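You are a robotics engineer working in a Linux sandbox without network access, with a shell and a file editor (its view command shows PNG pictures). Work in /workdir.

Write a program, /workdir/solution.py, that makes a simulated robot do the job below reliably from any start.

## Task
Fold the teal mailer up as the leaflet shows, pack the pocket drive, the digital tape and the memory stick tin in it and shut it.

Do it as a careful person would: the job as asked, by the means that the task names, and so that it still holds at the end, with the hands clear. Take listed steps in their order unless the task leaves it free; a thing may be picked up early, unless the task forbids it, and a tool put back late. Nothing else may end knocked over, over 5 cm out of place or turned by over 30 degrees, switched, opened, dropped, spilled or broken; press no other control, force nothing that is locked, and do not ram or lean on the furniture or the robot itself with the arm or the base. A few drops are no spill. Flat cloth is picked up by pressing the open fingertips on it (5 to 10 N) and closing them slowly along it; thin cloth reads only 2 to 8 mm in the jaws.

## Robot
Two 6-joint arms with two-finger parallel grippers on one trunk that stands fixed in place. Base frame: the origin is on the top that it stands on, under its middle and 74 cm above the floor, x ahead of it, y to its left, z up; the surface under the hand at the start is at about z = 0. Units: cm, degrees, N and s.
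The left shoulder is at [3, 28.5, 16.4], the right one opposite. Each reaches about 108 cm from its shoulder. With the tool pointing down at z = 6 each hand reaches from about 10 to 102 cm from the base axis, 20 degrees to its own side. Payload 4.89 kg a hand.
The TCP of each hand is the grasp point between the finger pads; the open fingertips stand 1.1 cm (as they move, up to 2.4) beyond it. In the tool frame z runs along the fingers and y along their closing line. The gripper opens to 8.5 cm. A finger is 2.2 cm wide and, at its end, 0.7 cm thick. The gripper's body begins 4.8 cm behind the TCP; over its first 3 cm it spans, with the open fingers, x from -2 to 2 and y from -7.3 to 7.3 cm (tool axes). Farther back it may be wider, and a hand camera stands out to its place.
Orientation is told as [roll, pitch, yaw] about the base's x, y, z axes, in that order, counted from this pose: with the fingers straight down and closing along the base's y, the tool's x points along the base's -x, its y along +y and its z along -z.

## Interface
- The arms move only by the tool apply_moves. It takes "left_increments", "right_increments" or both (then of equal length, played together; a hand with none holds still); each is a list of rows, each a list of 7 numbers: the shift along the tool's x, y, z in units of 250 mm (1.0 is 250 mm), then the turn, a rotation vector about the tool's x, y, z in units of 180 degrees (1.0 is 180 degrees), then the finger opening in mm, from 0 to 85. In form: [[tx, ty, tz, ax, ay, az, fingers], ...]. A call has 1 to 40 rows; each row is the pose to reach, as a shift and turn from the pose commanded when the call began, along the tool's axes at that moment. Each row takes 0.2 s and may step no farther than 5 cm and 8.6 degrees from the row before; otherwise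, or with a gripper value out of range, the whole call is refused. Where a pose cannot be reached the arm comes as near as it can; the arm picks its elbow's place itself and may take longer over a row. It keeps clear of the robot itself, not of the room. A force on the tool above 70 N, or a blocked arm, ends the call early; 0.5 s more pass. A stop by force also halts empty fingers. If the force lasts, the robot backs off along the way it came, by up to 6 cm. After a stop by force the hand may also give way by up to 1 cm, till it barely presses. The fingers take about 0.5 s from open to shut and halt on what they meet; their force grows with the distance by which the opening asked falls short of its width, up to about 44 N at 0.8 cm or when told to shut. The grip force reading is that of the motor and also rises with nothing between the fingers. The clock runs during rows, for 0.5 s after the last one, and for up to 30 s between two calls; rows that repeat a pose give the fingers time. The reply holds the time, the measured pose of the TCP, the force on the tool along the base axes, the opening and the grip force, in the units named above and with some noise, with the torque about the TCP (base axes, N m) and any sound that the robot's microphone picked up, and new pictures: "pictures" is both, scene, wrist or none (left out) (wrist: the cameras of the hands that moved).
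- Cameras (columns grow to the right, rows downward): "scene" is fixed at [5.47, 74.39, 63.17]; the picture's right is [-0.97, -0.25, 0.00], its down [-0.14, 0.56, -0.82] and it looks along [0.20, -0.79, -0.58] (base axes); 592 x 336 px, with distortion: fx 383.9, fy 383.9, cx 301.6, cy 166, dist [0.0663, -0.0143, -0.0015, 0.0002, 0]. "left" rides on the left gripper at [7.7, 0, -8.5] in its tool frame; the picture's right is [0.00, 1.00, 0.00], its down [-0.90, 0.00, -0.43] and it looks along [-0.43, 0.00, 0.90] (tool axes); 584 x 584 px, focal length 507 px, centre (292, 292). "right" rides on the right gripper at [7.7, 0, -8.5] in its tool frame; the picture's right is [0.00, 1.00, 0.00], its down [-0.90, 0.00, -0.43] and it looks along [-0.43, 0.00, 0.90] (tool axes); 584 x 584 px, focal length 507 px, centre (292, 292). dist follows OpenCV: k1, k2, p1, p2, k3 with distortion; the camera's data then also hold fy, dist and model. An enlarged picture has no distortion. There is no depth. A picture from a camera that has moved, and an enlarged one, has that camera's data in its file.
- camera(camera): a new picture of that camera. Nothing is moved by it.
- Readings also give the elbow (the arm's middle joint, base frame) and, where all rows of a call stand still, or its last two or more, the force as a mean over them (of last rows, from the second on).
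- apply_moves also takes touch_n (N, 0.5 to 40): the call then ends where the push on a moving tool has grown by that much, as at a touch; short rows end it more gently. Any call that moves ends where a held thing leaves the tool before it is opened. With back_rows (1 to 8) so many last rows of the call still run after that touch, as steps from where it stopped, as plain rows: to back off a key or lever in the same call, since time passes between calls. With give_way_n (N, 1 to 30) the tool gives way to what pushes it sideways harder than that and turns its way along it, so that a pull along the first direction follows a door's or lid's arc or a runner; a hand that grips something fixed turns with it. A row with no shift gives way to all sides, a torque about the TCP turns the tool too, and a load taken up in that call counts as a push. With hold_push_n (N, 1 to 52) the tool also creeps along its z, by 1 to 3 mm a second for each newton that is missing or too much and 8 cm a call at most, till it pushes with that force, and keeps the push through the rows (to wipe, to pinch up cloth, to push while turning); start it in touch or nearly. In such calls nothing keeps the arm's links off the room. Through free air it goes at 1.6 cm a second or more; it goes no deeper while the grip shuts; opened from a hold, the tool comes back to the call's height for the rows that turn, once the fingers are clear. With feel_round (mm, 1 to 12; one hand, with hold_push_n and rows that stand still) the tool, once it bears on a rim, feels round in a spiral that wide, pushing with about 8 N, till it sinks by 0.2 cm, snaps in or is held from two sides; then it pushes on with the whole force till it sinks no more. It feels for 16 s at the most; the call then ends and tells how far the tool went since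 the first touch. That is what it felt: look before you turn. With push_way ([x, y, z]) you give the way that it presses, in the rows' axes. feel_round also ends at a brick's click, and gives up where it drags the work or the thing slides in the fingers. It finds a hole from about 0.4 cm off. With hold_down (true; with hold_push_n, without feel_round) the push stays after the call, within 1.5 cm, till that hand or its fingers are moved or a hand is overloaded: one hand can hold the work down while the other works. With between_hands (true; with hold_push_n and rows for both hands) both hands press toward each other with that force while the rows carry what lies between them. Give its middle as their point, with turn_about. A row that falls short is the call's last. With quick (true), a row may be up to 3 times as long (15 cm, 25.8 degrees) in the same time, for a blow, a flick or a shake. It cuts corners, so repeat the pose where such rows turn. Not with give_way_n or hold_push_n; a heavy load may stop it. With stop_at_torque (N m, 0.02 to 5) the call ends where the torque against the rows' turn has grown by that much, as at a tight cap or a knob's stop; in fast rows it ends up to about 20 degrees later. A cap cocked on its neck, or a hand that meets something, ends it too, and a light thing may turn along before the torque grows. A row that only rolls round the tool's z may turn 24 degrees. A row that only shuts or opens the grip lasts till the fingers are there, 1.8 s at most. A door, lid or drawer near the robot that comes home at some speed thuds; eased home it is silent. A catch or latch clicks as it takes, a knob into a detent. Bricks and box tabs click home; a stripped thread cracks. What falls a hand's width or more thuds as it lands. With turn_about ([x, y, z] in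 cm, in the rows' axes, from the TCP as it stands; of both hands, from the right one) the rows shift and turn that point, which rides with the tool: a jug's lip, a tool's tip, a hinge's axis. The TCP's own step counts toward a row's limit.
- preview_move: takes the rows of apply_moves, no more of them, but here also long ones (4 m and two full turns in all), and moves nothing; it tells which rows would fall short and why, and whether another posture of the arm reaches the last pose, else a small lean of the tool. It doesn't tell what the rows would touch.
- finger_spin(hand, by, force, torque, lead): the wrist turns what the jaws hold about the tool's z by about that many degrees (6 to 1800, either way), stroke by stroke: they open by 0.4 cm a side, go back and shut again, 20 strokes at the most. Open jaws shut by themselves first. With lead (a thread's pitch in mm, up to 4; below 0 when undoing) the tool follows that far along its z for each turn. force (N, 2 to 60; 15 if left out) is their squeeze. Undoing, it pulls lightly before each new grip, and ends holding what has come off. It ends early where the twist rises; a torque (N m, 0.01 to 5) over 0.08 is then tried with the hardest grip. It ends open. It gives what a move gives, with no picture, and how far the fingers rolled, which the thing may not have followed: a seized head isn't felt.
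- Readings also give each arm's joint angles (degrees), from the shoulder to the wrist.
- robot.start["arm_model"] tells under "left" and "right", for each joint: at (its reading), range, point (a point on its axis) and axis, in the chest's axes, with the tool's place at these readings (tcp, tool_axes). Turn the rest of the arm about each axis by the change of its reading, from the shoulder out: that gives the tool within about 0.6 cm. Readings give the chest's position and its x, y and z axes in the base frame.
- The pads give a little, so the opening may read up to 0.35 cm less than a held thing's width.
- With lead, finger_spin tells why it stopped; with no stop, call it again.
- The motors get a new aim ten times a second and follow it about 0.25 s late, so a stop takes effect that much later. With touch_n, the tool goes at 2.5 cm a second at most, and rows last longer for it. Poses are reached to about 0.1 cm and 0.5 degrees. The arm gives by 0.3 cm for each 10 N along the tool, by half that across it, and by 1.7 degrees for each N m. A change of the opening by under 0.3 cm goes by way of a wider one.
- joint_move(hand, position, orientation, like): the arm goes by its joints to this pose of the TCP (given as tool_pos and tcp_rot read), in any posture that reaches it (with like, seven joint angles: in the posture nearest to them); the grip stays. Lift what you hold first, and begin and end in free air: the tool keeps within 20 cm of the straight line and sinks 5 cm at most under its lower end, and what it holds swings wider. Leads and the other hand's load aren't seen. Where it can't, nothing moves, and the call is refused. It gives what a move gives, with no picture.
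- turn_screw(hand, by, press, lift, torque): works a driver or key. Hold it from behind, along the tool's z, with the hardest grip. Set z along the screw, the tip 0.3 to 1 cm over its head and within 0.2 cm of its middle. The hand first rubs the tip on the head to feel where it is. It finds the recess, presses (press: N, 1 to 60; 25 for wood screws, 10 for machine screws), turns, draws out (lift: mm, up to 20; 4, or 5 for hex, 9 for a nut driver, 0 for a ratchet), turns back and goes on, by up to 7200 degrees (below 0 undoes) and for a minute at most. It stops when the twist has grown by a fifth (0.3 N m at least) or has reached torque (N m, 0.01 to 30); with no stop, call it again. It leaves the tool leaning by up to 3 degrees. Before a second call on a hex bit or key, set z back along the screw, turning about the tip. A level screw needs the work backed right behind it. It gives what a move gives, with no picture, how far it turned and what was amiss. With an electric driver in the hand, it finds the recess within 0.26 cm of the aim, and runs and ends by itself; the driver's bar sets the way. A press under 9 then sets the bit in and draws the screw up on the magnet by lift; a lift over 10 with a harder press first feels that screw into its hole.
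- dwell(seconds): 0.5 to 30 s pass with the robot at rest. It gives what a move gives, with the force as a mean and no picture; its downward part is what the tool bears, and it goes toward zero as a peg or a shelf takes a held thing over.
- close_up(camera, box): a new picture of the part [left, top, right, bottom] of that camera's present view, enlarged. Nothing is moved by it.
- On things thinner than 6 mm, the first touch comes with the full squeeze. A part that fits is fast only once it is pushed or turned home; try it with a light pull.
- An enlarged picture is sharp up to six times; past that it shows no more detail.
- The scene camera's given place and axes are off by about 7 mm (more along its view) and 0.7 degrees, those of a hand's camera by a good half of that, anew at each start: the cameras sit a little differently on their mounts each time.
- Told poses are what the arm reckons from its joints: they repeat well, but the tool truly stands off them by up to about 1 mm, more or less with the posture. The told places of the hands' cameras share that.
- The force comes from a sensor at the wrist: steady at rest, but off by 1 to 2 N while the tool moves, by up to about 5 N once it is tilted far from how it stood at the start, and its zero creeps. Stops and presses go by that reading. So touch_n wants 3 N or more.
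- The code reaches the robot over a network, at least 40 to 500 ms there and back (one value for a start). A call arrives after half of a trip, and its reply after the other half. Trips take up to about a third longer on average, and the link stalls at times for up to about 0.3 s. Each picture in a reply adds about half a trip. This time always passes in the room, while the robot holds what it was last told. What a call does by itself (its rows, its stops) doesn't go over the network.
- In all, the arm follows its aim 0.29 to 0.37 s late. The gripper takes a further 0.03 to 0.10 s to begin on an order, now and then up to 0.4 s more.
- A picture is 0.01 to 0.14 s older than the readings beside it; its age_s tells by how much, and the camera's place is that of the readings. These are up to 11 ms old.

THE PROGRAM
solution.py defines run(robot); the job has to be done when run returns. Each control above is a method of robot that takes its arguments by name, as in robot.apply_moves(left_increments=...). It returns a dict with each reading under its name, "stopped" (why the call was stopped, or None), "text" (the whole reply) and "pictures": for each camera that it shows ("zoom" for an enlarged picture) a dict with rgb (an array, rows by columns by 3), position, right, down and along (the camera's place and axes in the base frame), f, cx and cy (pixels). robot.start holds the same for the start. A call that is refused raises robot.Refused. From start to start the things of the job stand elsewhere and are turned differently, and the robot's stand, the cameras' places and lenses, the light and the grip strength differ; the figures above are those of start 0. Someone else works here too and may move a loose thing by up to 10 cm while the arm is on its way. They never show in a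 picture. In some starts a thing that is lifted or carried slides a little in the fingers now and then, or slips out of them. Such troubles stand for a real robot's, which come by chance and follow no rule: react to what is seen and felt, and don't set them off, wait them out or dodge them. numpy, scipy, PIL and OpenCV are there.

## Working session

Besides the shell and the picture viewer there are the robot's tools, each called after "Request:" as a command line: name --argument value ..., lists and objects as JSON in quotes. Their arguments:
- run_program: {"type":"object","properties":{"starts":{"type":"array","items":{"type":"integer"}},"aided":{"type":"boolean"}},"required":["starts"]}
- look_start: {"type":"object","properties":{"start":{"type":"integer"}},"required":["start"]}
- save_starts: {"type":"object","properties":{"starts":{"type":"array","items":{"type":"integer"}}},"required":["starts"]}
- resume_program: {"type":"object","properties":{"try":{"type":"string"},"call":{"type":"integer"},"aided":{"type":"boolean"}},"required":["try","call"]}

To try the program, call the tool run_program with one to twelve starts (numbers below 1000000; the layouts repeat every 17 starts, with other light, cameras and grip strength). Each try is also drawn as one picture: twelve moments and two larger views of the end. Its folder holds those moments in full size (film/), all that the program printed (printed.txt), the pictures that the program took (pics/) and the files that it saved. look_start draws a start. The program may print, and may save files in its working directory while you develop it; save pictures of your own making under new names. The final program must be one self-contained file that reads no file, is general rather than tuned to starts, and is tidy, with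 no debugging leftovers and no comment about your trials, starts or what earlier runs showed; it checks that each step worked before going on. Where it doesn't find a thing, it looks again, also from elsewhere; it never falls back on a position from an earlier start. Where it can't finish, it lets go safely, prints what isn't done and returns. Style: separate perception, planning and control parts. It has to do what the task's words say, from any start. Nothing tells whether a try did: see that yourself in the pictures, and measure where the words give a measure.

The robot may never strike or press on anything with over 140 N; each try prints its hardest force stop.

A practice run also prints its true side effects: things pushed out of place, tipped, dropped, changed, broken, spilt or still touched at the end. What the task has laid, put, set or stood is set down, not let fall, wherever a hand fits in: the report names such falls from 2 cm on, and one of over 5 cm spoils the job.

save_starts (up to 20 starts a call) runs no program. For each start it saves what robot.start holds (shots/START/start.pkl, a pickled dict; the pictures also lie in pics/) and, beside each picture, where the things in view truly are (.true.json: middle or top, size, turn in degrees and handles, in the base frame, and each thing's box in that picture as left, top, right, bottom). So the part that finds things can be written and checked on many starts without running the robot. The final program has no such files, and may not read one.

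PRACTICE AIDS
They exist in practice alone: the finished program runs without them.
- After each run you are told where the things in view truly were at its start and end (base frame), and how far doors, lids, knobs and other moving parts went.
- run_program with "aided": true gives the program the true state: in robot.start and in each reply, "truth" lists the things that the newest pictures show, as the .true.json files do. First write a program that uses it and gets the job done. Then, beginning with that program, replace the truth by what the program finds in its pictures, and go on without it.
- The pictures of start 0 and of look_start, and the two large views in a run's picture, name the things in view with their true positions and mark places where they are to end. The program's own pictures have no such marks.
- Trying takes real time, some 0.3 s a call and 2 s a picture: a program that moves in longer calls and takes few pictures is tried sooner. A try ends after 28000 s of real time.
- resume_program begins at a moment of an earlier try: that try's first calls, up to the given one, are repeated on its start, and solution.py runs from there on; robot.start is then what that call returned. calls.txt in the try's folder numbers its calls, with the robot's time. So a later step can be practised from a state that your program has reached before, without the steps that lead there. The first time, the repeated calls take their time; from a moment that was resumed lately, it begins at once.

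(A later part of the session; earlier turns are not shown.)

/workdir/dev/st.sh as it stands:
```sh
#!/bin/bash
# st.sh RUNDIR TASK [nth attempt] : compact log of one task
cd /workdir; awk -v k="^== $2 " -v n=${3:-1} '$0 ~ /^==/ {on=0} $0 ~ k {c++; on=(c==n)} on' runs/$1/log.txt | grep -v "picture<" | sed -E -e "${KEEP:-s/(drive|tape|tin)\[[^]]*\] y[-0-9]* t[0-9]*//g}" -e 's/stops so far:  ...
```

Request:
run_program --starts '[85,86,88,90,93,95,96,97,99,100]' --aided false

```text
start 85: the program ran to its end; ended at 798 s after 313 calls; force stops 1, the hardest at 70 N; side effects: none; picture: runs/046_start85/film.png
truly, at the start (base frame, cm): teal mailer middle [21.9, 10.4, 0.2], turned 161.0 degrees; pocket drive middle [56.3, -11.6, 1.3], turned 145.0 degrees; teal mailer inside top [21.8, 10.0, 0.3], turned 161.0 degrees; digital tape middle [51.3, -18.6, 1.3], turned 145.0 degrees; memory stick tin middle [46.5, -25.5, 1.4], turned 145.0 degrees; teal mailer left inner wall middle [41.9, 3.5, 0.2], turned to 0.0 degrees (shut 90.0, open 0.0); teal mailer left front ear middle [36.7, 15.4, 0.2], turned to -0.0 degrees (shut 90.0, open 0.0); teal mailer left outer wall middle [34.6, 6.0, 0.2], turned to 0.0 degrees (shut 90.0, open 0.0); outgoing tray middle [51.3, -18.6, 0.5], turned 145.0 degrees; orange t-shirt middle [36.0, -47.3, 4.0], its own corners (two of the hem, then the upper outer ends) [[30.6, -41.3, 0.7], [37.2, -45.4, 0.6], [30.2, -55.4, 0.6], [36.9, -37.8, 0.8]], the middle of its top edge [38.7, -57.5, 0.7], 17% lying open; teal mailer left back ear middle [30.4, -2.6, 0.2], turned to 0.0 degrees (shut 90.0, open 0.0); shirt basket middle [34.6, -47.4, 3.0], turned 135.0 degrees; teal mailer front wall middle [25.1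, 19.6, 0.2], turned to 0.0 degrees (shut 90.0, open 0.0)
truly, at the end (base frame, cm): teal mailer left wall top middle [33.1, 18.5, 7.3], turned to 89.0 degrees (shut 90.0, open 0.0); teal mailer right wall top middle [35.4, -0.4, 7.3], turned to 86.2 degrees (shut 90.0, open 0.0); teal mailer left lid wing middle [33.3, 17.4, 4.5], turned to 95.4 degrees (shut 90.0, open 0.0); teal mailer left outer wall middle [33.1, 18.8, 3.7], turned to 89.6 degrees (shut 90.0, open 0.0); teal mailer lid middle [34.3, 9.0, 7.1], turned to 90.1 degrees (shut 90.0, open 0.0); teal mailer left inner wall middle [33.2, 18.1, 3.8], turned to 90.4 degrees (shut 90.0, open 0.0); teal mailer right lid wing middle [35.4, 0.6, 4.5], turned to 94.0 degrees (shut 90.0, open 0.0); teal mailer right outer wall middle [35.5, -0.8, 3.7], turned to 89.6 degrees (shut 90.0, open 0.0); teal mailer right inner wall middle [35.4, -0.1, 3.8], turned to 93.2 degrees (shut 90.0, open 0.0); teal mailer back wall middle [40.3, 9.7, 3.7], turned to 91.1 degrees (shut 90.0, open 0.0)
truly, parts that move: teal mailer left inner wall turns from 90 (shut) to 0 (open) degrees: 0 at the start, 0 to 136.3 on the way, 90.4 at the end; teal mailer left front ear turns from 90 (shut) to 0 (open) degrees: -0 at the start, -56.9 to 159.3 on the way, 89.5 at the end; teal mailer left outer wall turns from 90 (shut) to 0 (open) degrees: 0 at the start, -0.1 to 90.4 on the way, 89.6 at the end; teal mailer left back ear turns from 90 (shut) to 0 (open) degrees: 0 at the start, -39.8 to 145.5 on the way, 89.6 at the end; teal mailer front wall turns from 90 (shut) to 0 (open) degrees: 0 at the start, 0 to 156.3 on the way, 89.2 at the end; teal mailer left lid wing turns from 90 (shut) to 0 (open) degrees: 0 at the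 start, 0 to 166.3 on the way, 95.4 at the end; teal mailer lid turns from 90 (shut) to 0 (open) degrees: -0 at the start, -3.9 to 90.1 on the way, 90.1 at the end; teal mailer tuck flap turns from 90 (shut) to 0 (open) degrees: -0 at the start, -0 to 114.7 on the way, 89.5 at the end
The mailer is packed and shut.

start 86: the program ran to its end; ended at 879 s after 377 calls; force stops 0; side effects: none; picture: runs/046_start86/film.png
truly, at the start (base frame, cm): teal mailer middle [16.7, -6.2, 0.2], turned -73.0 degrees; pocket drive middle [8.7, 28.1, 1.3], turned -89.0 degrees; teal mailer inside top [17.1, -6.1, 0.3], turned -73.0 degrees; digital tape middle [17.3, 28.2, 1.3], turned -89.0 degrees; memory stick tin middle [25.7, 28.4, 1.4], turned -89.0 degrees; leaflet middle [62.0, -9.8, 13.3], turned -92.0 degrees; orange t-shirt middle [48.0, 38.9, 4.0], its own corners (two of the hem, then the upper outer ends) [[47.6, 30.8, 0.7], [45.7, 38.4, 0.6], [57.8, 40.5, 0.6], [40.7, 32.8, 0.8]], the middle of its top edge [53.3, 48.1, 0.7], 17% lying open; teal mailer tuck flap middle [44.0, 2.0, 0.2], turned to -0.0 degrees (shut 90.0, open 0.0); shirt basket middle [49.0, 38.0, 3.0], turned -90.0 degrees; teal mailer lid middle [35.2, -0.7, 0.2], turned to -0.0 degrees (shut 90.0, open 0.0); teal mailer right lid wing middle [38.5, -11.5, 0.2], turned to 0.0 degrees (shut 90.0, open 0.0); teal mailer left lid wing middle [32.0, 10.2, 0.2], turned to 0.0 degrees (shut 90.0, open 0.0); teal mailer back wall middle [26.1, -3.4, 0.2], turned to -0.0 degrees (shut 90.0, open 0.0); teal mailer right back ear middle [29.4, -15.2, 0.2], turned to 0.0 degrees (shut 90.0, open 0.0); teal mailer left back ear middle [22.4, 8.3, 0.2], turned to 0.0 degrees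 (shut 90.0, open 0.0)
truly, at the end (base frame, cm): teal mailer right wall top middle [26.6, -21.4, 7.3], turned to 85.3 degrees (shut 90.0, open 0.0); teal mailer left wall top middle [26.4, -2.4, 7.3], turned to 88.8 degrees (shut 90.0, open 0.0); teal mailer lid middle [26.5, -11.9, 7.1], turned to 90.6 degrees (shut 90.0, open 0.0); teal mailer right lid wing middle [26.6, -20.5, 4.4], turned to 93.2 degrees (shut 90.0, open 0.0); teal mailer right outer wall middle [26.6, -21.8, 3.7], turned to 89.6 degrees (shut 90.0, open 0.0); teal mailer right inner wall middle [26.6, -21.1, 3.8], turned to 94.1 degrees (shut 90.0, open 0.0); teal mailer left lid wing middle [26.5, -3.4, 4.4], turned to 93.6 degrees (shut 90.0, open 0.0); teal mailer left outer wall middle [26.4, -2.1, 3.7], turned to 89.6 degrees (shut 90.0, open 0.0); teal mailer left inner wall middle [26.4, -2.8, 3.8], turned to 90.7 degrees (shut 90.0, open 0.0); teal mailer back wall middle [32.5, -11.9, 3.7], turned to 91.1 degrees (shut 90.0, open 0.0); teal mailer tuck flap middle [20.6, -12.0, 3.7], turned to 89.1 degrees (shut 90.0, open 0.0); teal mailer front wall middle [20.3, -12.0, 3.7], turned to 89.2 degrees (shut 90.0, open 0.0)
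truly, parts that move: teal mailer tuck flap turns from 90 (shut) to 0 (open) degrees: -0 at the start, -0 to 112.9 on the way, 89.1 at the end; teal mailer lid turns from 90 (shut) to 0 (open) degrees: -0 at the start, -3.4 to 90.6 on the way, 90.6 at the end; teal mailer right lid wing turns from 90 (shut) to 0 (open) degrees: 0 at the start, 0 to 161.9 on the way, 93.2 at the end; teal mailer left lid wing turns from 90 (shut) to 0 (open) degrees: 0 at the start, 0 to 165.3 on the way, 93.6 at the end; teal mailer back wall turns from 90 (shut) to 0 (open) degrees: -0 at the start, -0.1 to 152 on the way, 91.1 at the end; teal mailer right back ear turns from 90 (shut) to 0 (open) degrees: 0 at the start, -42 to 143.5 on the way, 89.6 at the end; teal mailer left back ear turns from 90 (shut) to 0 (open) degrees: 0 at the start, -42 to 143.5 on the way, 89.6 at the end; teal mailer right outer wall turns from 90 (shut) to 0 (open) degrees: 0 at the start, -0.1 to 90.4 on the way, 89.6 at the end
Trying to pack the pocket drive: it slipped out of the fingers.
Trying to pack the memory stick tin: it slipped out of the fingers.
The mailer is packed and shut.

start 88: the program ran to its end; ended at 807 s after 327 calls; force stops 0; side effects: none; picture: runs/046_start88/film.png
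truly, at the start (base frame, cm): teal mailer middle [15.0, -7.1, 0.2], turned -110.0 degrees; pocket drive middle [8.1, 26.2, 1.3], turned -89.0 degrees; teal mailer inside top [15.4, -7.2, 0.3], turned -110.0 degrees; leaflet middle [62.2, -11.3, 13.3], turned -89.0 degrees; teal mailer left lid wing middle [37.0, -3.1, 0.2], turned to 0.0 degrees (shut 90.0, open 0.0); teal mailer left back ear middle [28.2, 1.1, 0.2], turned to 0.0 degrees (shut 90.0, open 0.0); teal mailer tuck flap middle [41.7, -16.9, 0.2], turned to -0.0 degrees (shut 90.0, open 0.0); orange t-shirt middle [48.0, 38.9, 4.0], its own corners (two of the hem, then the upper outer ends) [[47.6, 30.8, 0.7], [45.7, 38.4, 0.6], [57.8, 40.5, 0.6], [40.7, 32.8, 0.8]], the middle of its top edge [53.3, 48.1, 0.7], 17% lying open; teal mailer lid middle [33.1, -13.7, 0.2], turned to -0.0 degrees (shut 90.0, open 0.0); shirt basket middle [49.0, 38.0, 3.0], turned -90.0 degrees; teal mailer back wall middle [24.2, -10.4, 0.2], turned to -0.0 degrees (shut 90.0, open 0.0); teal mailer left inner wall middle [22.3, 12.7, 0.2], turned to 0.0 degrees (shut 90.0, open 0.0); teal mailer left wall top middle [21.0, 9.1, 0.2], turned to 0.0 degrees (shut 90.0, open 0.0); teal mailer left outer wall middle [19.7, 5.5, 0.2], turned to 0.0 degrees (shut 90.0, open 0.0); teal mailer right lid wing middle [29.2, -24.4, 0.2], turned to 0.0 degrees (shut 90.0, open 0.0); teal mailer right back ear middle [19.8, -21.9, 0.2], turned to 0.0 degrees (shut 90.0, open 0.0)
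truly, at the end (base frame, cm): teal mailer right wall top middle [26.4, -21.4, 7.3], turned to 88.1 degrees (shut 90.0, open 0.0); teal mailer left wall top middle [26.5, -2.4, 7.3], turned to 87.4 degrees (shut 90.0, open 0.0); teal mailer lid middle [26.4, -11.9, 7.1], turned to 90.6 degrees (shut 90.0, open 0.0); teal mailer right lid wing middle [26.4, -20.5, 4.4], turned to 93.1 degrees (shut 90.0, open 0.0); teal mailer right outer wall middle [26.4, -21.8, 3.7], turned to 89.6 degrees (shut 90.0, open 0.0); teal mailer right inner wall middle [26.4, -21.0, 3.8], turned to 91.3 degrees (shut 90.0, open 0.0); teal mailer left lid wing middle [26.5, -3.4, 4.4], turned to 93.6 degrees (shut 90.0, open 0.0); teal mailer left outer wall middle [26.5, -2.1, 3.7], turned to 89.6 degrees (shut 90.0, open 0.0); teal mailer left inner wall middle [26.4, -2.8, 3.8], turned to 92.0 degrees (shut 90.0, open 0.0); teal mailer back wall middle [32.5, -11.9, 3.7], turned to 91.1 degrees (shut 90.0, open 0.0); teal mailer tuck flap middle [20.5, -11.9, 3.7], turned to 89.1 degrees (shut 90.0, open 0.0); teal mailer front wall middle [20.2, -11.9, 3.7], turned to 89.2 degrees (shut 90.0, open 0.0)
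truly, parts that move: teal mailer left lid wing turns from 90 (shut) to 0 (open) degrees: 0 at the start, 0 to 162.5 on the way, 93.6 at the end; teal mailer left back ear turns from 90 (shut) to 0 (open) degrees: 0 at the start, -46.9 to 145.2 on the way, 89.6 at the end; teal mailer tuck flap turns from 90 (shut) to 0 (open) degrees: -0 at the start, -0 to 115.2 on the way, 89.1 at the end; teal mailer lid turns from 90 (shut) to 0 (open) degrees: -0 at the start, -3.5 to 90.6 on the way, 90.6 at the end; teal mailer back wall turns from 90 (shut) to 0 (open) degrees: -0 at the start, -0 to 153.3 on the way, 91.1 at the end; teal mailer left inner wall turns from 90 (shut) to 0 (open) degrees: 0 at the start, 0 to 134.2 on the way, 92 at the end; teal mailer left wall top turns from 90 (shut) to 0 (open) degrees: 0 at the start, -0.8 to 92.1 on the way, 87.4 at the end; teal mailer left outer wall turns from 90 (shut) to 0 (open) degrees: 0 at the start, 0 to 90.5 on the way, 89.6 at the end
The mailer is packed and shut.

start 90: the program ran to its end; ended at 879 s after 340 calls; force stops 0; side effects: none; picture: runs/046_start90/film.png
truly, at the start (base frame, cm): teal mailer middle [17.7, -5.7, 0.2], turned -60.0 degrees; pocket drive middle [8.1, 27.9, 1.3], turned -88.0 degrees; teal mailer inside top [18.1, -5.4, 0.3], turned -60.0 degrees; digital tape middle [16.7, 28.2, 1.3], turned -88.0 degrees; memory stick tin middle [25.1, 28.5, 1.4], turned -88.0 degrees; leaflet middle [62.5, -10.9, 13.3], turned -91.0 degrees; teal mailer tuck flap middle [42.2, 8.7, 0.2], turned to -0.0 degrees (shut 90.0, open 0.0); teal mailer right lid wing middle [40.1, -5.7, 0.2], turned to 0.0 degrees (shut 90.0, open 0.0); teal mailer lid middle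 [34.3, 4.1, 0.2], turned to -0.0 degrees (shut 90.0, open 0.0); orange t-shirt middle [48.0, 38.9, 4.0], its own corners (two of the hem, then the upper outer ends) [[47.6, 30.8, 0.7], [45.7, 38.4, 0.6], [57.8, 40.5, 0.6], [40.7, 32.8, 0.8]], the middle of its top edge [53.3, 48.1, 0.7], 17% lying open; teal mailer right back ear middle [32.2, -11.4, 0.2], turned to 0.0 degrees (shut 90.0, open 0.0); teal mailer back wall middle [26.1, -0.7, 0.2], turned to -0.0 degrees (shut 90.0, open 0.0); teal mailer left lid wing middle [28.6, 13.9, 0.2], turned to 0.0 degrees (shut 90.0, open 0.0); shirt basket middle [49.0, 38.0, 3.0], turned -90.0 degrees; teal mailer left back ear middle [19.8, 9.8, 0.2], turned to 0.0 degrees (shut 90.0, open 0.0); teal mailer right outer wall middle [24.5, -17.2, 0.2], turned to 0.0 degrees (shut 90.0, open 0.0)
truly, at the end (base frame, cm): teal mailer right wall top middle [26.5, -21.5, 7.3], turned to 87.1 degrees (shut 90.0, open 0.0); teal mailer left wall top middle [26.6, -2.4, 7.3], turned to 85.8 degrees (shut 90.0, open 0.0); teal mailer lid middle [26.6, -11.9, 7.1], turned to 90.4 degrees (shut 90.0, open 0.0); teal mailer right lid wing middle [26.6, -20.5, 4.4], turned to 92.7 degrees (shut 90.0, open 0.0); teal mailer right outer wall middle [26.5, -21.8, 3.7], turned to 89.6 degrees (shut 90.0, open 0.0); teal mailer right inner wall middle [26.5, -21.1, 3.8], turned to 92.3 degrees (shut 90.0, open 0.0); teal mailer left lid wing middle [26.6, -3.3, 4.4], turned to 92.1 degrees (shut 90.0, open 0.0); teal mailer left outer wall middle [26.6, -2.1, 3.7], turned to 89.6 degrees (shut 90.0, open 0.0); teal mailer left inner wall middle [26.6, -2.8, 3.8], turned to 93.6 degrees (shut 90.0, open 0.0); teal mailer tuck flap middle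 [20.7, -11.9, 3.7], turned to 89.3 degrees (shut 90.0, open 0.0); teal mailer back wall middle [32.6, -12.0, 3.7], turned to 91.1 degrees (shut 90.0, open 0.0); teal mailer front wall middle [20.4, -11.9, 3.7], turned to 89.2 degrees (shut 90.0, open 0.0)
truly, parts that move: teal mailer tuck flap turns from 90 (shut) to 0 (open) degrees: -0 at the start, -0 to 112.7 on the way, 89.3 at the end; teal mailer right lid wing turns from 90 (shut) to 0 (open) degrees: 0 at the start, 0 to 160.5 on the way, 92.7 at the end; teal mailer lid turns from 90 (shut) to 0 (open) degrees: -0 at the start, -3.1 to 90.4 on the way, 90.4 at the end; teal mailer right back ear turns from 90 (shut) to 0 (open) degrees: 0 at the start, -44.9 to 143.7 on the way, 89.6 at the end; teal mailer back wall turns from 90 (shut) to 0 (open) degrees: -0 at the start, -0.2 to 152.7 on the way, 91.1 at the end; teal mailer left lid wing turns from 90 (shut) to 0 (open) degrees: 0 at the start, 0 to 159.5 on the way, 92.1 at the end; teal mailer left back ear turns from 90 (shut) to 0 (open) degrees: 0 at the start, -44.9 to 144.8 on the way, 89.6 at the end; teal mailer right outer wall turns from 90 (shut) to 0 (open) degrees: 0 at the start, -0.1 to 90.4 on the way, 89.6 at the end
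The mailer is packed and shut.

start 93: the program ran to its end; ended at 924 s after 351 calls; force stops 0; side effects: none; picture: runs/046_start93/film.png
truly, at the start (base frame, cm): teal mailer middle [15.8, -12.8, 0.2], turned -79.0 degrees; pocket drive middle [8.3, 27.4, 1.3], turned -101.0 degrees; teal mailer inside top [16.2, -12.7, 0.3], turned -79.0 degrees; memory stick tin middle [25.0, 24.2, 1.4], turned -101.0 degrees; orange t-shirt middle [48.0, 38.9, 4.0], its own corners (two of the hem, then the upper outer ends) [[47.6, 30.8, 0.7], [45.7, 38.4, 0.6], [57.8, 40.5, 0.6], [40.7, 32.8, 0.8]], the middle of its top edge [53.3, 48.1, 0.7], 17% lying open; shirt basket middle [49.0, 38.0, 3.0], turned -90.0 degrees; teal mailer left lid wing middle [32.7, 1.9, 0.2], turned to 0.0 degrees (shut 90.0, open 0.0); leaflet middle [62.0, -6.1, 13.3], turned -89.0 degrees; teal mailer tuck flap middle [43.7, -7.5, 0.2], turned to -0.0 degrees (shut 90.0, open 0.0); teal mailer lid middle [34.7, -9.2, 0.2], turned to -0.0 degrees (shut 90.0, open 0.0); teal mailer left back ear middle [23.0, 1.0, 0.2], turned to 0.0 degrees (shut 90.0, open 0.0); teal mailer back wall middle [25.4, -11.0, 0.2], turned to -0.0 degrees (shut 90.0, open 0.0); teal mailer right lid wing middle [36.9, -20.4, 0.2], turned to 0.0 degrees (shut 90.0, open 0.0); teal mailer left outer wall middle [13.3, 0.4, 0.2], turned to 0.0 degrees (shut 90.0, open 0.0); teal mailer left wall top middle [12.6, 4.2, 0.2], turned to 0.0 degrees (shut 90.0, open 0.0); teal mailer left inner wall middle [11.9, 8.0, 0.2], turned to 0.0 degrees (shut 90.0, open 0.0)
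truly, at the end (base frame, cm): teal mailer right wall top middle [26.3, -21.5, 7.3], turned to 87.6 degrees (shut 90.0, open 0.0); teal mailer left wall top middle [26.4, -2.5, 7.3], turned to 87.8 degrees (shut 90.0, open 0.0); teal mailer lid middle [26.4, -12.0, 7.0], turned to 90.9 degrees (shut 90.0, open 0.0); teal mailer right lid wing middle [26.4, -20.6, 4.4], turned to 93.5 degrees (shut 90.0, open 0.0); teal mailer right outer wall middle [26.3, -21.9, 3.7], turned to 89.6 degrees (shut 90.0, open 0.0); teal mailer right inner wall middle [26.3, -21.2, 3.8], turned to 91.8 degrees (shut 90.0, open 0.0); teal mailer left lid wing middle [26.5, -3.3, 4.4], turned to 89.8 degrees (shut 90.0, open 0.0); teal mailer left outer wall middle [26.4, -2.2, 3.7], turned to 89.6 degrees (shut 90.0, open 0.0); teal mailer left inner wall middle [26.4, -2.9, 3.8], turned to 91.6 degrees (shut 90.0, open 0.0); teal mailer back wall middle [32.4, -12.0, 3.7], turned to 91.1 degrees (shut 90.0, open 0.0); teal mailer front wall middle [20.2, -12.0, 3.7], turned to 89.2 degrees (shut 90.0, open 0.0); teal mailer tuck flap middle [20.5, -12.0, 3.6], turned to 88.7 degrees (shut 90.0, open 0.0)
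truly, parts that move: teal mailer left lid wing turns from 90 (shut) to 0 (open) degrees: 0 at the start, 0 to 155.3 on the way, 89.8 at the end; teal mailer tuck flap turns from 90 (shut) to 0 (open) degrees: -0 at the start, -0 to 117.7 on the way, 88.7 at the end; teal mailer lid turns from 90 (shut) to 0 (open) degrees: -0 at the start, -3.1 to 90.9 on the way, 90.9 at the end; teal mailer left back ear turns from 90 (shut) to 0 (open) degrees: 0 at the start, -45.9 to 144.2 on the way, 89.6 at the end; teal mailer back wall turns from 90 (shut) to 0 (open) degrees: -0 at the start, -0 to 153 on the way, 91.1 at the end; teal mailer right lid wing turns from 90 (shut) to 0 (open) degrees: 0 at the start, 0 to 162.1 on the way, 93.5 at the end; teal mailer left outer wall turns from 90 (shut) to 0 (open) degrees: 0 at the start, 0 to 90.4 on the way, 89.6 at the end; teal mailer left wall top turns from 90 (shut) to 0 (open) degrees: 0 at the start, -0.8 to 91.4 on the way, 87.8 at the end
The mailer is packed and shut.

start 95: the program ran to its end; ended at 814 s after 330 calls; force stops 0; side effects: none; picture: runs/046_start95/film.png
truly, at the start (base frame, cm): teal mailer middle [19.5, -13.2, 0.2], turned -55.0 degrees; pocket drive middle [8.8, 25.8, 1.3], turned -91.0 degrees; teal mailer inside top [19.8, -13.0, 0.3], turned -55.0 degrees; digital tape middle [17.4, 25.7, 1.3], turned -91.0 degrees; memory stick tin middle [25.8, 25.6, 1.4], turned -91.0 degrees; leaflet middle [61.1, -14.6, 13.3], turned -93.0 degrees; orange t-shirt middle [48.0, 38.9, 4.0], its own corners (two of the hem, then the upper outer ends) [[47.6, 30.8, 0.7], [45.7, 38.4, 0.6], [57.8, 40.5, 0.6], [40.7, 32.8, 0.8]], the middle of its top edge [53.3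, 48.1, 0.7], 17% lying open; shirt basket middle [49.0, 38.0, 3.0], turned -90.0 degrees; teal mailer tuck flap middle [42.7, 3.2, 0.2], turned to -0.0 degrees (shut 90.0, open 0.0); teal mailer right lid wing middle [41.8, -11.4, 0.2], turned to 0.0 degrees (shut 90.0, open 0.0); teal mailer lid middle [35.2, -2.1, 0.2], turned to -0.0 degrees (shut 90.0, open 0.0); teal mailer right back ear middle [34.4, -17.7, 0.2], turned to 0.0 degrees (shut 90.0, open 0.0); teal mailer left lid wing middle [28.7, 7.2, 0.2], turned to 0.0 degrees (shut 90.0, open 0.0); teal mailer back wall middle [27.5, -7.6, 0.2], turned to -0.0 degrees (shut 90.0, open 0.0); teal mailer left back ear middle [20.3, 2.3, 0.2], turned to 0.0 degrees (shut 90.0, open 0.0); teal mailer right outer wall middle [27.2, -24.2, 0.2], turned to 0.0 degrees (shut 90.0, open 0.0)
truly, at the end (base frame, cm): teal mailer right wall top middle [26.2, -19.9, 7.3], turned to 85.4 degrees (shut 90.0, open 0.0); teal mailer left wall top middle [26.4, -0.8, 7.3], turned to 87.6 degrees (shut 90.0, open 0.0); teal mailer right lid wing middle [26.3, -19.1, 4.5], turned to 89.2 degrees (shut 90.0, open 0.0); teal mailer lid middle [26.3, -10.4, 7.1], turned to 90.2 degrees (shut 90.0, open 0.0); teal mailer right outer wall middle [26.2, -20.2, 3.7], turned to 89.6 degrees (shut 90.0, open 0.0); teal mailer right inner wall middle [26.2, -19.5, 3.8], turned to 94.0 degrees (shut 90.0, open 0.0); teal mailer left lid wing middle [26.4, -1.6, 4.5], turned to 89.2 degrees (shut 90.0, open 0.0); teal mailer left outer wall middle [26.4, -0.5, 3.7], turned to 89.6 degrees (shut 90.0, open 0.0); teal mailer left inner wall middle [26.4, -1.2, 3.8], turned to 91.8 degrees (shut 90.0, open 0.0); teal mailer back wall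 middle [32.4, -10.4, 3.7], turned to 91.1 degrees (shut 90.0, open 0.0); teal mailer tuck flap middle [20.4, -10.3, 3.8], turned to 89.5 degrees (shut 90.0, open 0.0); teal mailer front wall middle [20.1, -10.3, 3.7], turned to 89.2 degrees (shut 90.0, open 0.0)
truly, parts that move: teal mailer tuck flap turns from 90 (shut) to 0 (open) degrees: -0 at the start, -0 to 116.2 on the way, 89.5 at the end; teal mailer right lid wing turns from 90 (shut) to 0 (open) degrees: 0 at the start, 0 to 154.9 on the way, 89.2 at the end; teal mailer lid turns from 90 (shut) to 0 (open) degrees: -0 at the start, -3.2 to 90.2 on the way, 90.2 at the end; teal mailer right back ear turns from 90 (shut) to 0 (open) degrees: 0 at the start, -38.8 to 140.9 on the way, 89.6 at the end; teal mailer left lid wing turns from 90 (shut) to 0 (open) degrees: 0 at the start, 0 to 154.2 on the way, 89.2 at the end; teal mailer back wall turns from 90 (shut) to 0 (open) degrees: -0 at the start, -0.1 to 151.1 on the way, 91.1 at the end; teal mailer left back ear turns from 90 (shut) to 0 (open) degrees: 0 at the start, -38.8 to 143.4 on the way, 89.6 at the end; teal mailer right outer wall turns from 90 (shut) to 0 (open) degrees: 0 at the start, -0.1 to 90.4 on the way, 89.6 at the end
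The mailer is packed and shut.

start 96: the program ran to its end; ended at 814 s after 350 calls; force stops 0; side effects: none; picture: runs/046_start96/film.png
truly, at the start (base frame, cm): teal mailer middle [18.0, -6.8, 0.2], turned -96.0 degrees; pocket drive middle [7.8, 27.0, 1.3], turned -97.0 degrees; teal mailer inside top [18.4, -6.9, 0.3], turned -96.0 degrees; digital tape middle [16.3, 26.0, 1.3], turned -97.0 degrees; memory stick tin middle [24.7, 25.0, 1.4], turned -97.0 degrees; leaflet middle [62.2, -8.6, 13.3], turned -89.0 degrees; teal mailer tuck flap middle [46.2, -10.0, 0.2], turned to -0.0 degrees (shut 90.0, open 0.0); teal mailer left lid wing middle [38.4, 2.3, 0.2], turned to 0.0 degrees (shut 90.0, open 0.0); teal mailer lid middle [37.1, -9.0, 0.2], turned to -0.0 degrees (shut 90.0, open 0.0); teal mailer left back ear middle [28.9, 4.3, 0.2], turned to 0.0 degrees (shut 90.0, open 0.0); teal mailer right lid wing middle [35.9, -20.2, 0.2], turned to 0.0 degrees (shut 90.0, open 0.0); teal mailer back wall middle [27.7, -7.9, 0.2], turned to -0.0 degrees (shut 90.0, open 0.0); teal mailer right back ear middle [26.1, -20.1, 0.2], turned to 0.0 degrees (shut 90.0, open 0.0); teal mailer left outer wall middle [19.5, 6.5, 0.2], turned to 0.0 degrees (shut 90.0, open 0.0); orange t-shirt middle [48.0, 38.9, 4.0], its own corners (two of the hem, then the upper outer ends) [[47.6, 30.8, 0.7], [45.7, 38.4, 0.6], [57.8, 40.5, 0.6], [40.7, 32.8, 0.8]], the middle of its top edge [53.3, 48.1, 0.7], 17% lying open; teal mailer left wall top middle [19.9, 10.4, 0.2], turned to 0.0 degrees (shut 90.0, open 0.0)
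truly, at the end (base frame, cm): teal mailer right wall top middle [25.9, -21.6, 7.3], turned to 87.1 degrees (shut 90.0, open 0.0); teal mailer left wall top middle [26.2, -2.5, 7.3], turned to 89.0 degrees (shut 90.0, open 0.0); teal mailer lid middle [26.1, -12.1, 7.1], turned to 90.3 degrees (shut 90.0, open 0.0); teal mailer right lid wing middle [26.0, -20.6, 4.4], turned to 93.5 degrees (shut 90.0, open 0.0); teal mailer right outer wall middle [25.9, -21.9, 3.7], turned to 89.6 degrees (shut 90.0, open 0.0); teal mailer right inner wall middle [26.0, -21.2, 3.8], turned to 92.3 degrees (shut 90.0, open 0.0); teal mailer left lid wing middle [26.2, -3.5, 4.4], turned to 92.7 degrees (shut 90.0, open 0.0); teal mailer left outer wall middle [26.2, -2.2, 3.7], turned to 89.6 degrees (shut 90.0, open 0.0); teal mailer left inner wall middle [26.2, -2.9, 3.8], turned to 90.5 degrees (shut 90.0, open 0.0); teal mailer back wall middle [32.1, -12.1, 3.7], turned to 91.1 degrees (shut 90.0, open 0.0); teal mailer tuck flap middle [20.2, -12.0, 3.8], turned to 89.4 degrees (shut 90.0, open 0.0); teal mailer front wall middle [19.9, -12.0, 3.7], turned to 89.2 degrees (shut 90.0, open 0.0)
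truly, parts that move: teal mailer tuck flap turns from 90 (shut) to 0 (open) degrees: -0 at the start, -0 to 115.7 on the way, 89.4 at the end; teal mailer left lid wing turns from 90 (shut) to 0 (open) degrees: 0 at the start, 0 to 161.6 on the way, 92.7 at the end; teal mailer lid turns from 90 (shut) to 0 (open) degrees: -0 at the start, -3.4 to 90.3 on the way, 90.3 at the end; teal mailer left back ear turns from 90 (shut) to 0 (open) degrees: 0 at the start, -40.5 to 143.8 on the way, 89.6 at the end; teal mailer right lid wing turns from 90 (shut) to 0 (open) degrees: 0 at the start, 0 to 162.6 on the way, 93.5 at the end; teal mailer back wall turns from 90 (shut) to 0 (open) degrees: -0 at the start, -0.1 to 151.6 on the way, 91.1 at the end; teal mailer right back ear turns from 90 (shut) to 0 (open) degrees: 0 at the start, -40.5 to 143.6 on the way, 89.6 at the end; teal mailer left outer wall turns from 90 (shut) to 0 (open) degrees: 0 at the start, 0 to 90.4 on the way, 89.6 at the end
Trying to pack the memory stick tin: it slipped out of the fingers.
The mailer is packed and shut.

start 97: the program ran to its end; ended at 768 s after 315 calls; force stops 0; side effects: none; picture: runs/046_start97/film.png
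truly, at the start (base frame, cm): teal mailer middle [18.6, -12.4, 0.2], turned -83.0 degrees; pocket drive middle [8.9, 25.3, 1.3], turned -82.0 degrees; teal mailer inside top [19.0, -12.3, 0.3], turned -83.0 degrees; digital tape middle [17.4, 26.5, 1.3], turned -82.0 degrees; memory stick tin middle [25.8, 27.6, 1.4], turned -82.0 degrees; orange t-shirt middle [48.0, 38.9, 4.0], its own corners (two of the hem, then the upper outer ends) [[47.6, 30.8, 0.7], [45.7, 38.4, 0.6], [57.8, 40.5, 0.6], [40.7, 32.8, 0.8]], the middle of its top edge [53.3, 48.1, 0.7], 17% lying open; leaflet middle [62.0, -7.8, 13.3], turned -91.0 degrees; shirt basket middle [49.0, 38.0, 3.0], turned -90.0 degrees; teal mailer tuck flap middle [46.8, -8.8, 0.2], turned to -0.0 degrees (shut 90.0, open 0.0); teal mailer lid middle [37.7, -10.0, 0.2], turned to -0.0 degrees (shut 90.0, open 0.0); teal mailer left lid wing middle [36.3, 1.3, 0.2], turned to 0.0 degrees (shut 90.0, open 0.0); teal mailer right lid wing middle [39.1, -21.3, 0.2], turned to 0.0 degrees (shut 90.0, open 0.0); teal mailer back wall middle [28.2, -11.2, 0.2], turned to -0.0 degrees (shut 90.0, open 0.0); teal mailer left back ear middle [26.6, 1.0, 0.2], turned to 0.0 degrees (shut 90.0, open 0.0); outgoing tray middle [17.4, 26.5, 0.5], turned -82.0 degrees; teal mailer right back ear middle [29.6, -23.3, 0.2], turned to 0.0 degrees (shut 90.0, open 0.0)
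truly, at the end (base frame, cm): teal mailer right wall top middle [26.5, -21.4, 7.3], turned to 86.6 degrees (shut 90.0, open 0.0); teal mailer left wall top middle [26.5, -2.3, 7.3], turned to 88.9 degrees (shut 90.0, open 0.0); teal mailer lid middle [26.5, -11.8, 7.1], turned to 90.8 degrees (shut 90.0, open 0.0); teal mailer right lid wing middle [26.6, -20.4, 4.4], turned to 93.4 degrees (shut 90.0, open 0.0); teal mailer right outer wall middle [26.5, -21.7, 3.7], turned to 89.6 degrees (shut 90.0, open 0.0); teal mailer right inner wall middle [26.5, -21.0, 3.8], turned to 92.8 degrees (shut 90.0, open 0.0); teal mailer left lid wing middle [26.6, -3.3, 4.4], turned to 92.6 degrees (shut 90.0, open 0.0); teal mailer left outer wall middle [26.5, -2.0, 3.7], turned to 89.6 degrees (shut 90.0, open 0.0); teal mailer left inner wall middle [26.5, -2.7, 3.8], turned to 90.6 degrees (shut 90.0, open 0.0); teal mailer back wall middle [32.6, -11.8, 3.7], turned to 91.1 degrees (shut 90.0, open 0.0); teal mailer tuck flap middle [20.6, -11.8, 3.6], turned to 88.8 degrees (shut 90.0, open 0.0); teal mailer front wall middle [20.3, -11.8, 3.7], turned to 89.2 degrees (shut 90.0, open 0.0)
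truly, parts that move: teal mailer tuck flap turns from 90 (shut) to 0 (open) degrees: -0 at the start, -0 to 112.7 on the way, 88.8 at the end; teal mailer lid turns from 90 (shut) to 0 (open) degrees: -0 at the start, -3.5 to 90.8 on the way, 90.8 at the end; teal mailer left lid wing turns from 90 (shut) to 0 (open) degrees: 0 at the start, 0 to 161 on the way, 92.6 at the end; teal mailer right lid wing turns from 90 (shut) to 0 (open) degrees: 0 at the start, 0 to 162.3 on the way, 93.4 at the end; teal mailer back wall turns from 90 (shut) to 0 (open) degrees: -0 at the start, -0 to 151.4 on the way, 91.1 at the end; teal mailer left back ear turns from 90 (shut) to 0 (open) degrees: 0 at the start, -39.7 to 142.3 on the way, 89.6 at the end; teal mailer right back ear turns from 90 (shut) to 0 (open) degrees: 0 at the start, -39.7 to 143.3 on the way, 89.6 at the end; teal mailer left inner wall turns from 90 (shut) to 0 (open) degrees: 0 at the start, -0.1 to 134.7 on the way, 90.6 at the end
The mailer is packed and shut.

start 99: the program ran to its end; ended at 917 s after 387 calls; force stops 0; side effects: none; picture: runs/046_start99/film.png
truly, at the start (base frame, cm): teal mailer middle [16.9, -8.0, 0.2], turned -102.0 degrees; pocket drive middle [9.9, 25.3, 1.3], turned -93.0 degrees; teal mailer inside top [17.3, -8.1, 0.3], turned -102.0 degrees; digital tape middle [18.5, 24.9, 1.3], turned -93.0 degrees; memory stick tin middle [26.9, 24.5, 1.4], turned -93.0 degrees; teal mailer left lid wing middle [38.1, -0.8, 0.2], turned to 0.0 degrees (shut 90.0, open 0.0); leaflet middle [61.7, -14.9, 13.3], turned -92.0 degrees; teal mailer left back ear middle [28.8, 2.1, 0.2], turned to 0.0 degrees (shut 90.0, open 0.0); teal mailer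 tuck flap middle [44.7, -13.8, 0.2], turned to -0.0 degrees (shut 90.0, open 0.0); teal mailer lid middle [35.7, -11.9, 0.2], turned to -0.0 degrees (shut 90.0, open 0.0); teal mailer back wall middle [26.4, -10.0, 0.2], turned to -0.0 degrees (shut 90.0, open 0.0); teal mailer left inner wall middle [21.2, 12.7, 0.2], turned to 0.0 degrees (shut 90.0, open 0.0); teal mailer left wall top middle [20.4, 8.9, 0.2], turned to 0.0 degrees (shut 90.0, open 0.0); teal mailer left outer wall middle [19.6, 5.1, 0.2], turned to 0.0 degrees (shut 90.0, open 0.0); orange t-shirt middle [48.0, 38.9, 4.0], its own corners (two of the hem, then the upper outer ends) [[47.6, 30.8, 0.7], [45.7, 38.4, 0.6], [57.8, 40.5, 0.6], [40.7, 32.8, 0.8]], the middle of its top edge [53.3, 48.1, 0.7], 17% lying open; shirt basket middle [49.0, 38.0, 3.0], turned -90.0 degrees
truly, at the end (base frame, cm): teal mailer left wall top middle [27.0, 3.4, 7.3], turned to 87.1 degrees (shut 90.0, open 0.0); teal mailer right wall top middle [28.9, -15.5, 7.3], turned to 88.0 degrees (shut 90.0, open 0.0); teal mailer left lid wing middle [27.2, 2.5, 4.4], turned to 91.4 degrees (shut 90.0, open 0.0); teal mailer right lid wing middle [28.9, -14.6, 4.4], turned to 93.1 degrees (shut 90.0, open 0.0); teal mailer left outer wall middle [27.0, 3.7, 3.7], turned to 89.6 degrees (shut 90.0, open 0.0); teal mailer right outer wall middle [28.9, -15.9, 3.7], turned to 89.6 degrees (shut 90.0, open 0.0); teal mailer left inner wall middle [27.0, 3.0, 3.8], turned to 92.3 degrees (shut 90.0, open 0.0); teal mailer right inner wall middle [28.9, -15.2, 3.8], turned to 91.5 degrees (shut 90.0, open 0.0); teal mailer lid middle [28.0, -6.1, 7.1], turned to 90.4 degrees (shut 90.0, open 0.0)
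truly, parts that move: teal mailer left lid wing turns from 90 (shut) to 0 (open) degrees: 0 at the start, 0 to 159 on the way, 91.4 at the end; teal mailer left back ear turns from 90 (shut) to 0 (open) degrees: 0 at the start, -43 to 144.5 on the way, 89.6 at the end; teal mailer tuck flap turns from 90 (shut) to 0 (open) degrees: -0 at the start, -0 to 115 on the way, 89.2 at the end; teal mailer lid turns from 90 (shut) to 0 (open) degrees: -0 at the start, -3.4 to 90.4 on the way, 90.4 at the end; teal mailer back wall turns from 90 (shut) to 0 (open) degrees: -0 at the start, -0.1 to 152.3 on the way, 91.1 at the end; teal mailer left inner wall turns from 90 (shut) to 0 (open) degrees: 0 at the start, 0 to 136.3 on the way, 92.3 at the end; teal mailer left wall top turns from 90 (shut) to 0 (open) degrees: 0 at the start, -0.8 to 92.4 on the way, 87.1 at the end; teal mailer left outer wall turns from 90 (shut) to 0 (open) degrees: 0 at the start, 0 to 90.4 on the way, 89.6 at the end
The mailer is packed and shut.

start 100: the program ran to its end; ended at 796 s after 320 calls; force stops 0; side effects: none; picture: runs/046_start100/film.png
truly, at the start (base frame, cm): teal mailer middle [21.2, -12.9, 0.2], turned -57.0 degrees; pocket drive middle [8.0, 27.3, 1.3], turned -88.0 degrees; teal mailer inside top [21.5, -12.7, 0.3], turned -57.0 degrees; digital tape middle [16.6, 27.6, 1.3], turned -88.0 degrees; memory stick tin middle [25.0, 27.9, 1.4], turned -88.0 degrees; leaflet middle [62.0, -12.5, 13.3], turned -91.0 degrees; teal mailer tuck flap middle [45.0, 2.6, 0.2], turned to -0.0 degrees (shut 90.0, open 0.0); teal mailer lid middle [37.3, -2.4, 0.2], turned to -0.0 degrees (shut 90.0, open 0.0); teal mailer right lid wing middle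 [43.5, -11.9, 0.2], turned to 0.0 degrees (shut 90.0, open 0.0); orange t-shirt middle [48.0, 38.9, 4.0], its own corners (two of the hem, then the upper outer ends) [[47.6, 30.8, 0.7], [45.7, 38.4, 0.6], [57.8, 40.5, 0.6], [40.7, 32.8, 0.8]], the middle of its top edge [53.3, 48.1, 0.7], 17% lying open; teal mailer left lid wing middle [31.1, 7.1, 0.2], turned to 0.0 degrees (shut 90.0, open 0.0); teal mailer back wall middle [29.3, -7.6, 0.2], turned to -0.0 degrees (shut 90.0, open 0.0); teal mailer right back ear middle [35.9, -18.0, 0.2], turned to 0.0 degrees (shut 90.0, open 0.0); shirt basket middle [49.0, 38.0, 3.0], turned -90.0 degrees; teal mailer left back ear middle [22.5, 2.6, 0.2], turned to 0.0 degrees (shut 90.0, open 0.0); teal mailer right outer wall middle [28.5, -24.2, 0.2], turned to 0.0 degrees (shut 90.0, open 0.0)
truly, at the end (base frame, cm): teal mailer middle [26.1, -12.1, 0.2], turned -90.0 degrees; teal mailer right wall top middle [26.1, -21.7, 7.3], turned to 87.5 degrees (shut 90.0, open 0.0); teal mailer left wall top middle [26.1, -2.6, 7.3], turned to 87.2 degrees (shut 90.0, open 0.0); teal mailer lid middle [26.1, -12.1, 7.1], turned to 90.2 degrees (shut 90.0, open 0.0); teal mailer right lid wing middle [26.2, -20.6, 4.5], turned to 94.5 degrees (shut 90.0, open 0.0); teal mailer right outer wall middle [26.2, -22.0, 3.7], turned to 89.6 degrees (shut 90.0, open 0.0); teal mailer right inner wall middle [26.1, -21.3, 3.8], turned to 91.9 degrees (shut 90.0, open 0.0); teal mailer left lid wing middle [26.1, -3.7, 4.5], turned to 95.5 degrees (shut 90.0, open 0.0); teal mailer left outer wall middle [26.1, -2.3, 3.7], turned to 89.6 degrees (shut 90.0, open 0.0); teal mailer left inner wall middle [26.1, -3.0, 3.8], turned to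 92.2 degrees (shut 90.0, open 0.0); teal mailer tuck flap middle [20.2, -12.2, 3.8], turned to 89.5 degrees (shut 90.0, open 0.0); teal mailer back wall middle [32.2, -12.1, 3.7], turned to 91.1 degrees (shut 90.0, open 0.0); teal mailer front wall middle [19.9, -12.2, 3.7], turned to 89.2 degrees (shut 90.0, open 0.0)
truly, parts that move: teal mailer tuck flap turns from 90 (shut) to 0 (open) degrees: -0 at the start, -0 to 114.1 on the way, 89.5 at the end; teal mailer lid turns from 90 (shut) to 0 (open) degrees: -0 at the start, -4 to 90.2 on the way, 90.2 at the end; teal mailer right lid wing turns from 90 (shut) to 0 (open) degrees: 0 at the start, 0 to 163.7 on the way, 94.5 at the end; teal mailer left lid wing turns from 90 (shut) to 0 (open) degrees: 0 at the start, 0 to 165.6 on the way, 95.5 at the end; teal mailer back wall turns from 90 (shut) to 0 (open) degrees: -0 at the start, -0.2 to 151 on the way, 91.1 at the end; teal mailer right back ear turns from 90 (shut) to 0 (open) degrees: 0 at the start, -38.3 to 143.6 on the way, 89.6 at the end; teal mailer left back ear turns from 90 (shut) to 0 (open) degrees: 0 at the start, -38.3 to 140.6 on the way, 89.6 at the end; teal mailer right outer wall turns from 90 (shut) to 0 (open) degrees: 0 at the start, -0.1 to 90.4 on the way, 89.6 at the end
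The mailer is packed and shut.
```

```bash
cd /workdir; cp -r src dev/src_046; grep -h -A3 "passed its" runs/046_start85/log.txt | cut -c1-220
```

```text
143 knead<roll_side 371.7 R(8.9 -0.7 3.35) g1.63 f(-1 0 0) stops so far: 1, the hardest at 70 N stopped in row 2 (left hand): the force on the tool passed its limit at 70 N (the readings are from after the  | 
144 press_down<knead 373.7 L(-6.5 -0.5 0.24) g0.00 f(-4 -7 31) rf(3 0 0) stops so far: 1, the hardest at 70 N | 
145 knead<roll_side 376.1 lf(-4 -7 31) R(9.0 -0.8 3.10) g1.29 f(-1 0 0) stops so far: 1, the hardest at 70 N stopped in row 2 (right hand): the held thing left the tool; the commanded pose is now the measured one | 
146 knead<roll_side 377.2 lf(-4 -7 30) R(9.2 -0.8 3.02) g1.29 f(-6 1 3) stops so far: 1, the hardest at 70 N | 
```

View /workdir/runs/046_start86/film.png

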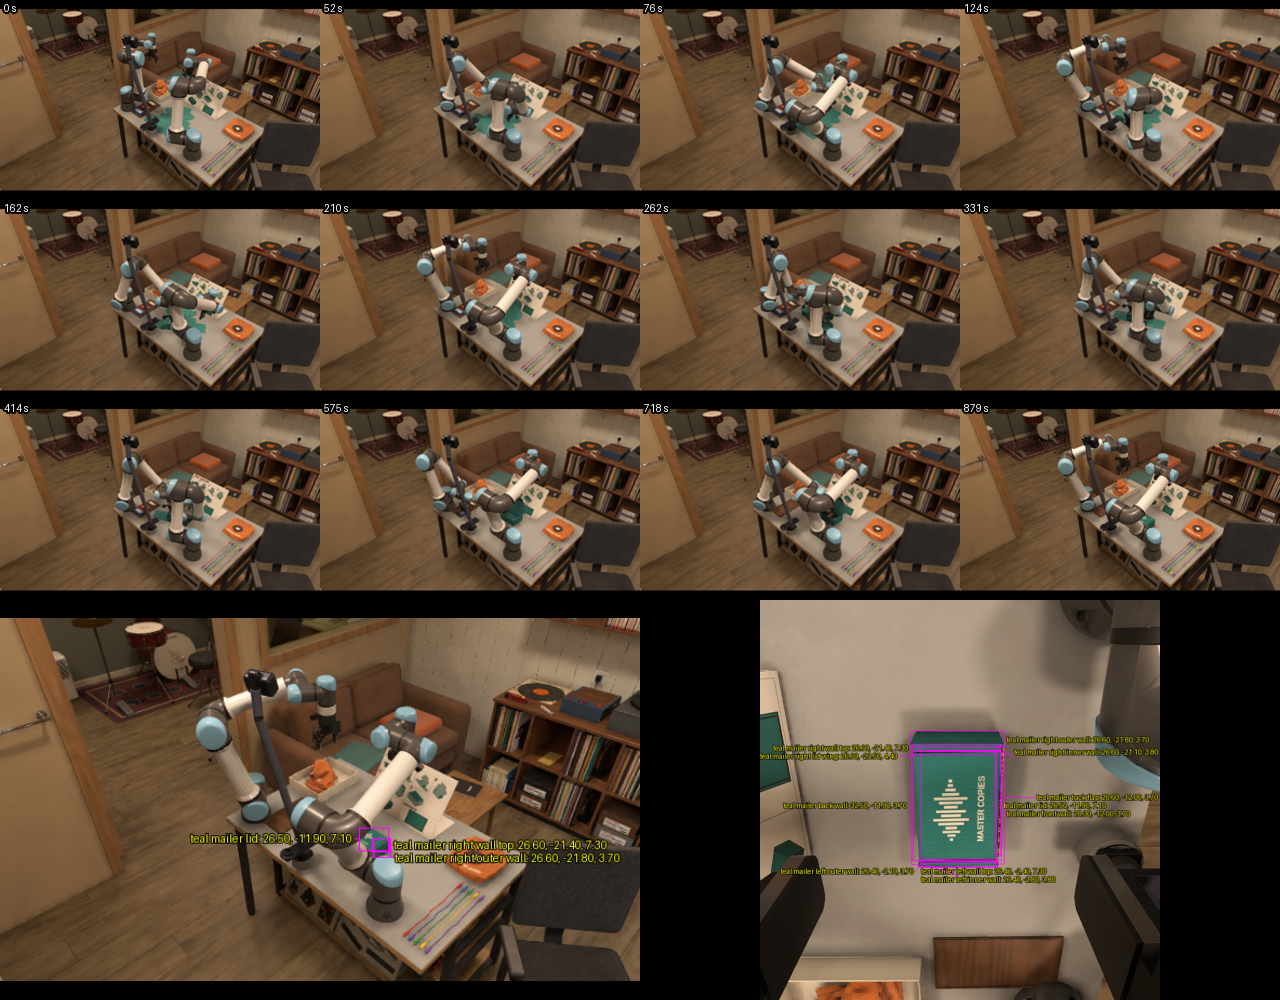

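```bash
cd /workdir && for r in 040_start39 040_start43; do grep -B4 "mailer has moved" runs/$r/log.txt | cut -c1-170; done; for f in $(grep -l "slipped" runs/046*/log.txt); do echo "${f:5:12}: "; grep -B1 "PRINT.*slipped" $f | grep -v "PRINT\|^--" | sed -E 's/stopped in row ([0-9]+)[^|]*/ROW\1/; s/f\([^)]*\)//' | cut -c1-150; done; KEEP='s/x/x/' W=150 dev/st.sh 045_start75 9
```

```text
237 carry<put_back 597.3 L(-53.1 -27.5 10.31) g5.47 f(0 0 -2)  | drive[7.8, 28.0, 10.2] y-88 t33
238 carry<set_item_down 599.2 L(-52.8 -26.8 4.87) g5.53 f(7 18 8)  | drive[8.5, 27.8, 4.9] y-91 t10
239 feel<set_item_down 600.7 L(-52.4 -27.0 4.21) g5.57 f(8 -4 -5) stopped in row 4 (left hand): the force on the tool changed by as much as was asked; the commanded pose 
240 set_item_down<put_back 603.8 L(-53.4 -27.3 8.84) g6.92 f(-1 0 -2)  | drive[8.4, 27.2, 1.3] y-89 t0
   PRINT Trying to pack the pocket drive: the mailer has moved.
236 carry<put_back 577.3 L(-54.8 -33.4 10.32) g5.56 f(3 3 -1)  | drive[8.0, 28.2, 10.3] y-92 t41
237 carry<set_item_down 579.1 L(-54.5 -32.8 5.51) g5.56 f(14 21 10)  | drive[8.6, 27.9, 6.0] y-92 t10
238 feel<set_item_down 580.5 L(-54.2 -33.1 4.79) g5.56 f(12 -7 -5) stopped in row 4 (left hand): the force on the tool changed by as much as was asked; the commanded pose
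239 set_item_down<put_back 583.5 L(-55.1 -33.3 9.01) g6.91 f(0 -1 0)  | drive[8.3, 27.1, 1.3] y-89 t0
   PRINT Trying to pack the pocket drive: the mailer has moved.
046_start86/: 
213 carry<fetch 528.2 L(-35.5 -28.7 10.09) g0.00  ROW9| 
279 carry<fetch 665.3 L(-29.3 -8.0 10.52) g0.00  heard: thud ROW8| 
046_start96/: 
251 carry<fetch 599.4 L(-32.3 -15.3 10.48) g0.00  ROW9| 
== 9 pack the digital tape call 214 t 573.8
 ROOM ['left', 'digital tape'] 5.3
215 travel L(-33.6 -20.2 13.12) g7.24 f(-1 -1 -1) | 
216 hover_over L(-38.6 -20.7 6.70) g7.24 f(-1 0 -2) | 
 ITEM digital tape (16.3 26.2 0.5) 6 err (-0.10 -0.03) 0.3s
218 grip_item L(-38.8 -20.9 3.70) g7.24 f(0 0 -2) | 
219 feel L(-38.8 -20.9 1.21) g7.24 f(-1 0 -1) | 
220 feel L(-38.9 -20.9 0.29) g7.24 STOP13 force on the | tin[24.7, 27.0, 1.3] y-84
221 grip_item L(-38.8 -20.9 0.68) g5.81 f(0 0 -2) | tin[24.7, 27.0, 1.4] y-84
222 carry L(-33.7 -20.4 10.29) g5.81 f(0 0 -3) | tape[16.9, 21.0, 10.9] y-84
224 carry L(0.1 0.4 10.34) g5.81 f(0 -1 -1) | tape[37.1, -12.2, 10.6] y180 t1
226 carry L(0.1 1.4 6.06) g5.81 f(-1 -1 -1) | tape[38.0, -12.2, 6.3] y180 t1
227 feel L(0.1 1.3 3.76) g5.81 f(-1 -1 -1) | tape[38.0, -12.2, 4.0] y180 t1
228 feel L(0.1 1.4 2.54) g5.81 f(-1 -1 0) STOP14 force on the | tape[38.0, -12.2, 2.8] y180 t1
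229 set_item_down L(-16.7 -2.8 10.26) g7.21 f(0 -2 -1) | tape[38.0, -12.2, 2.7] y-180
230 travel L(-24.0 0.1 42.04) g8.50 R(15.9 0.1 41.96) g8.50 f(0 0 -1) | 
 LOOK (37.2 -12.2 -90) err (0.10 0.05) -0.1 ag 0.98 F=90 lfe=85 rfe=86 B=87 L=1 T=27 lbe=84 rbe=85 ro=90 rt=91 ri=90 lo=89 lt=91 li=90 0.6s
 ITEM digital tape (38.0 -12.3 1.9) 90 err (-0.10 0.02) 0.2s
```

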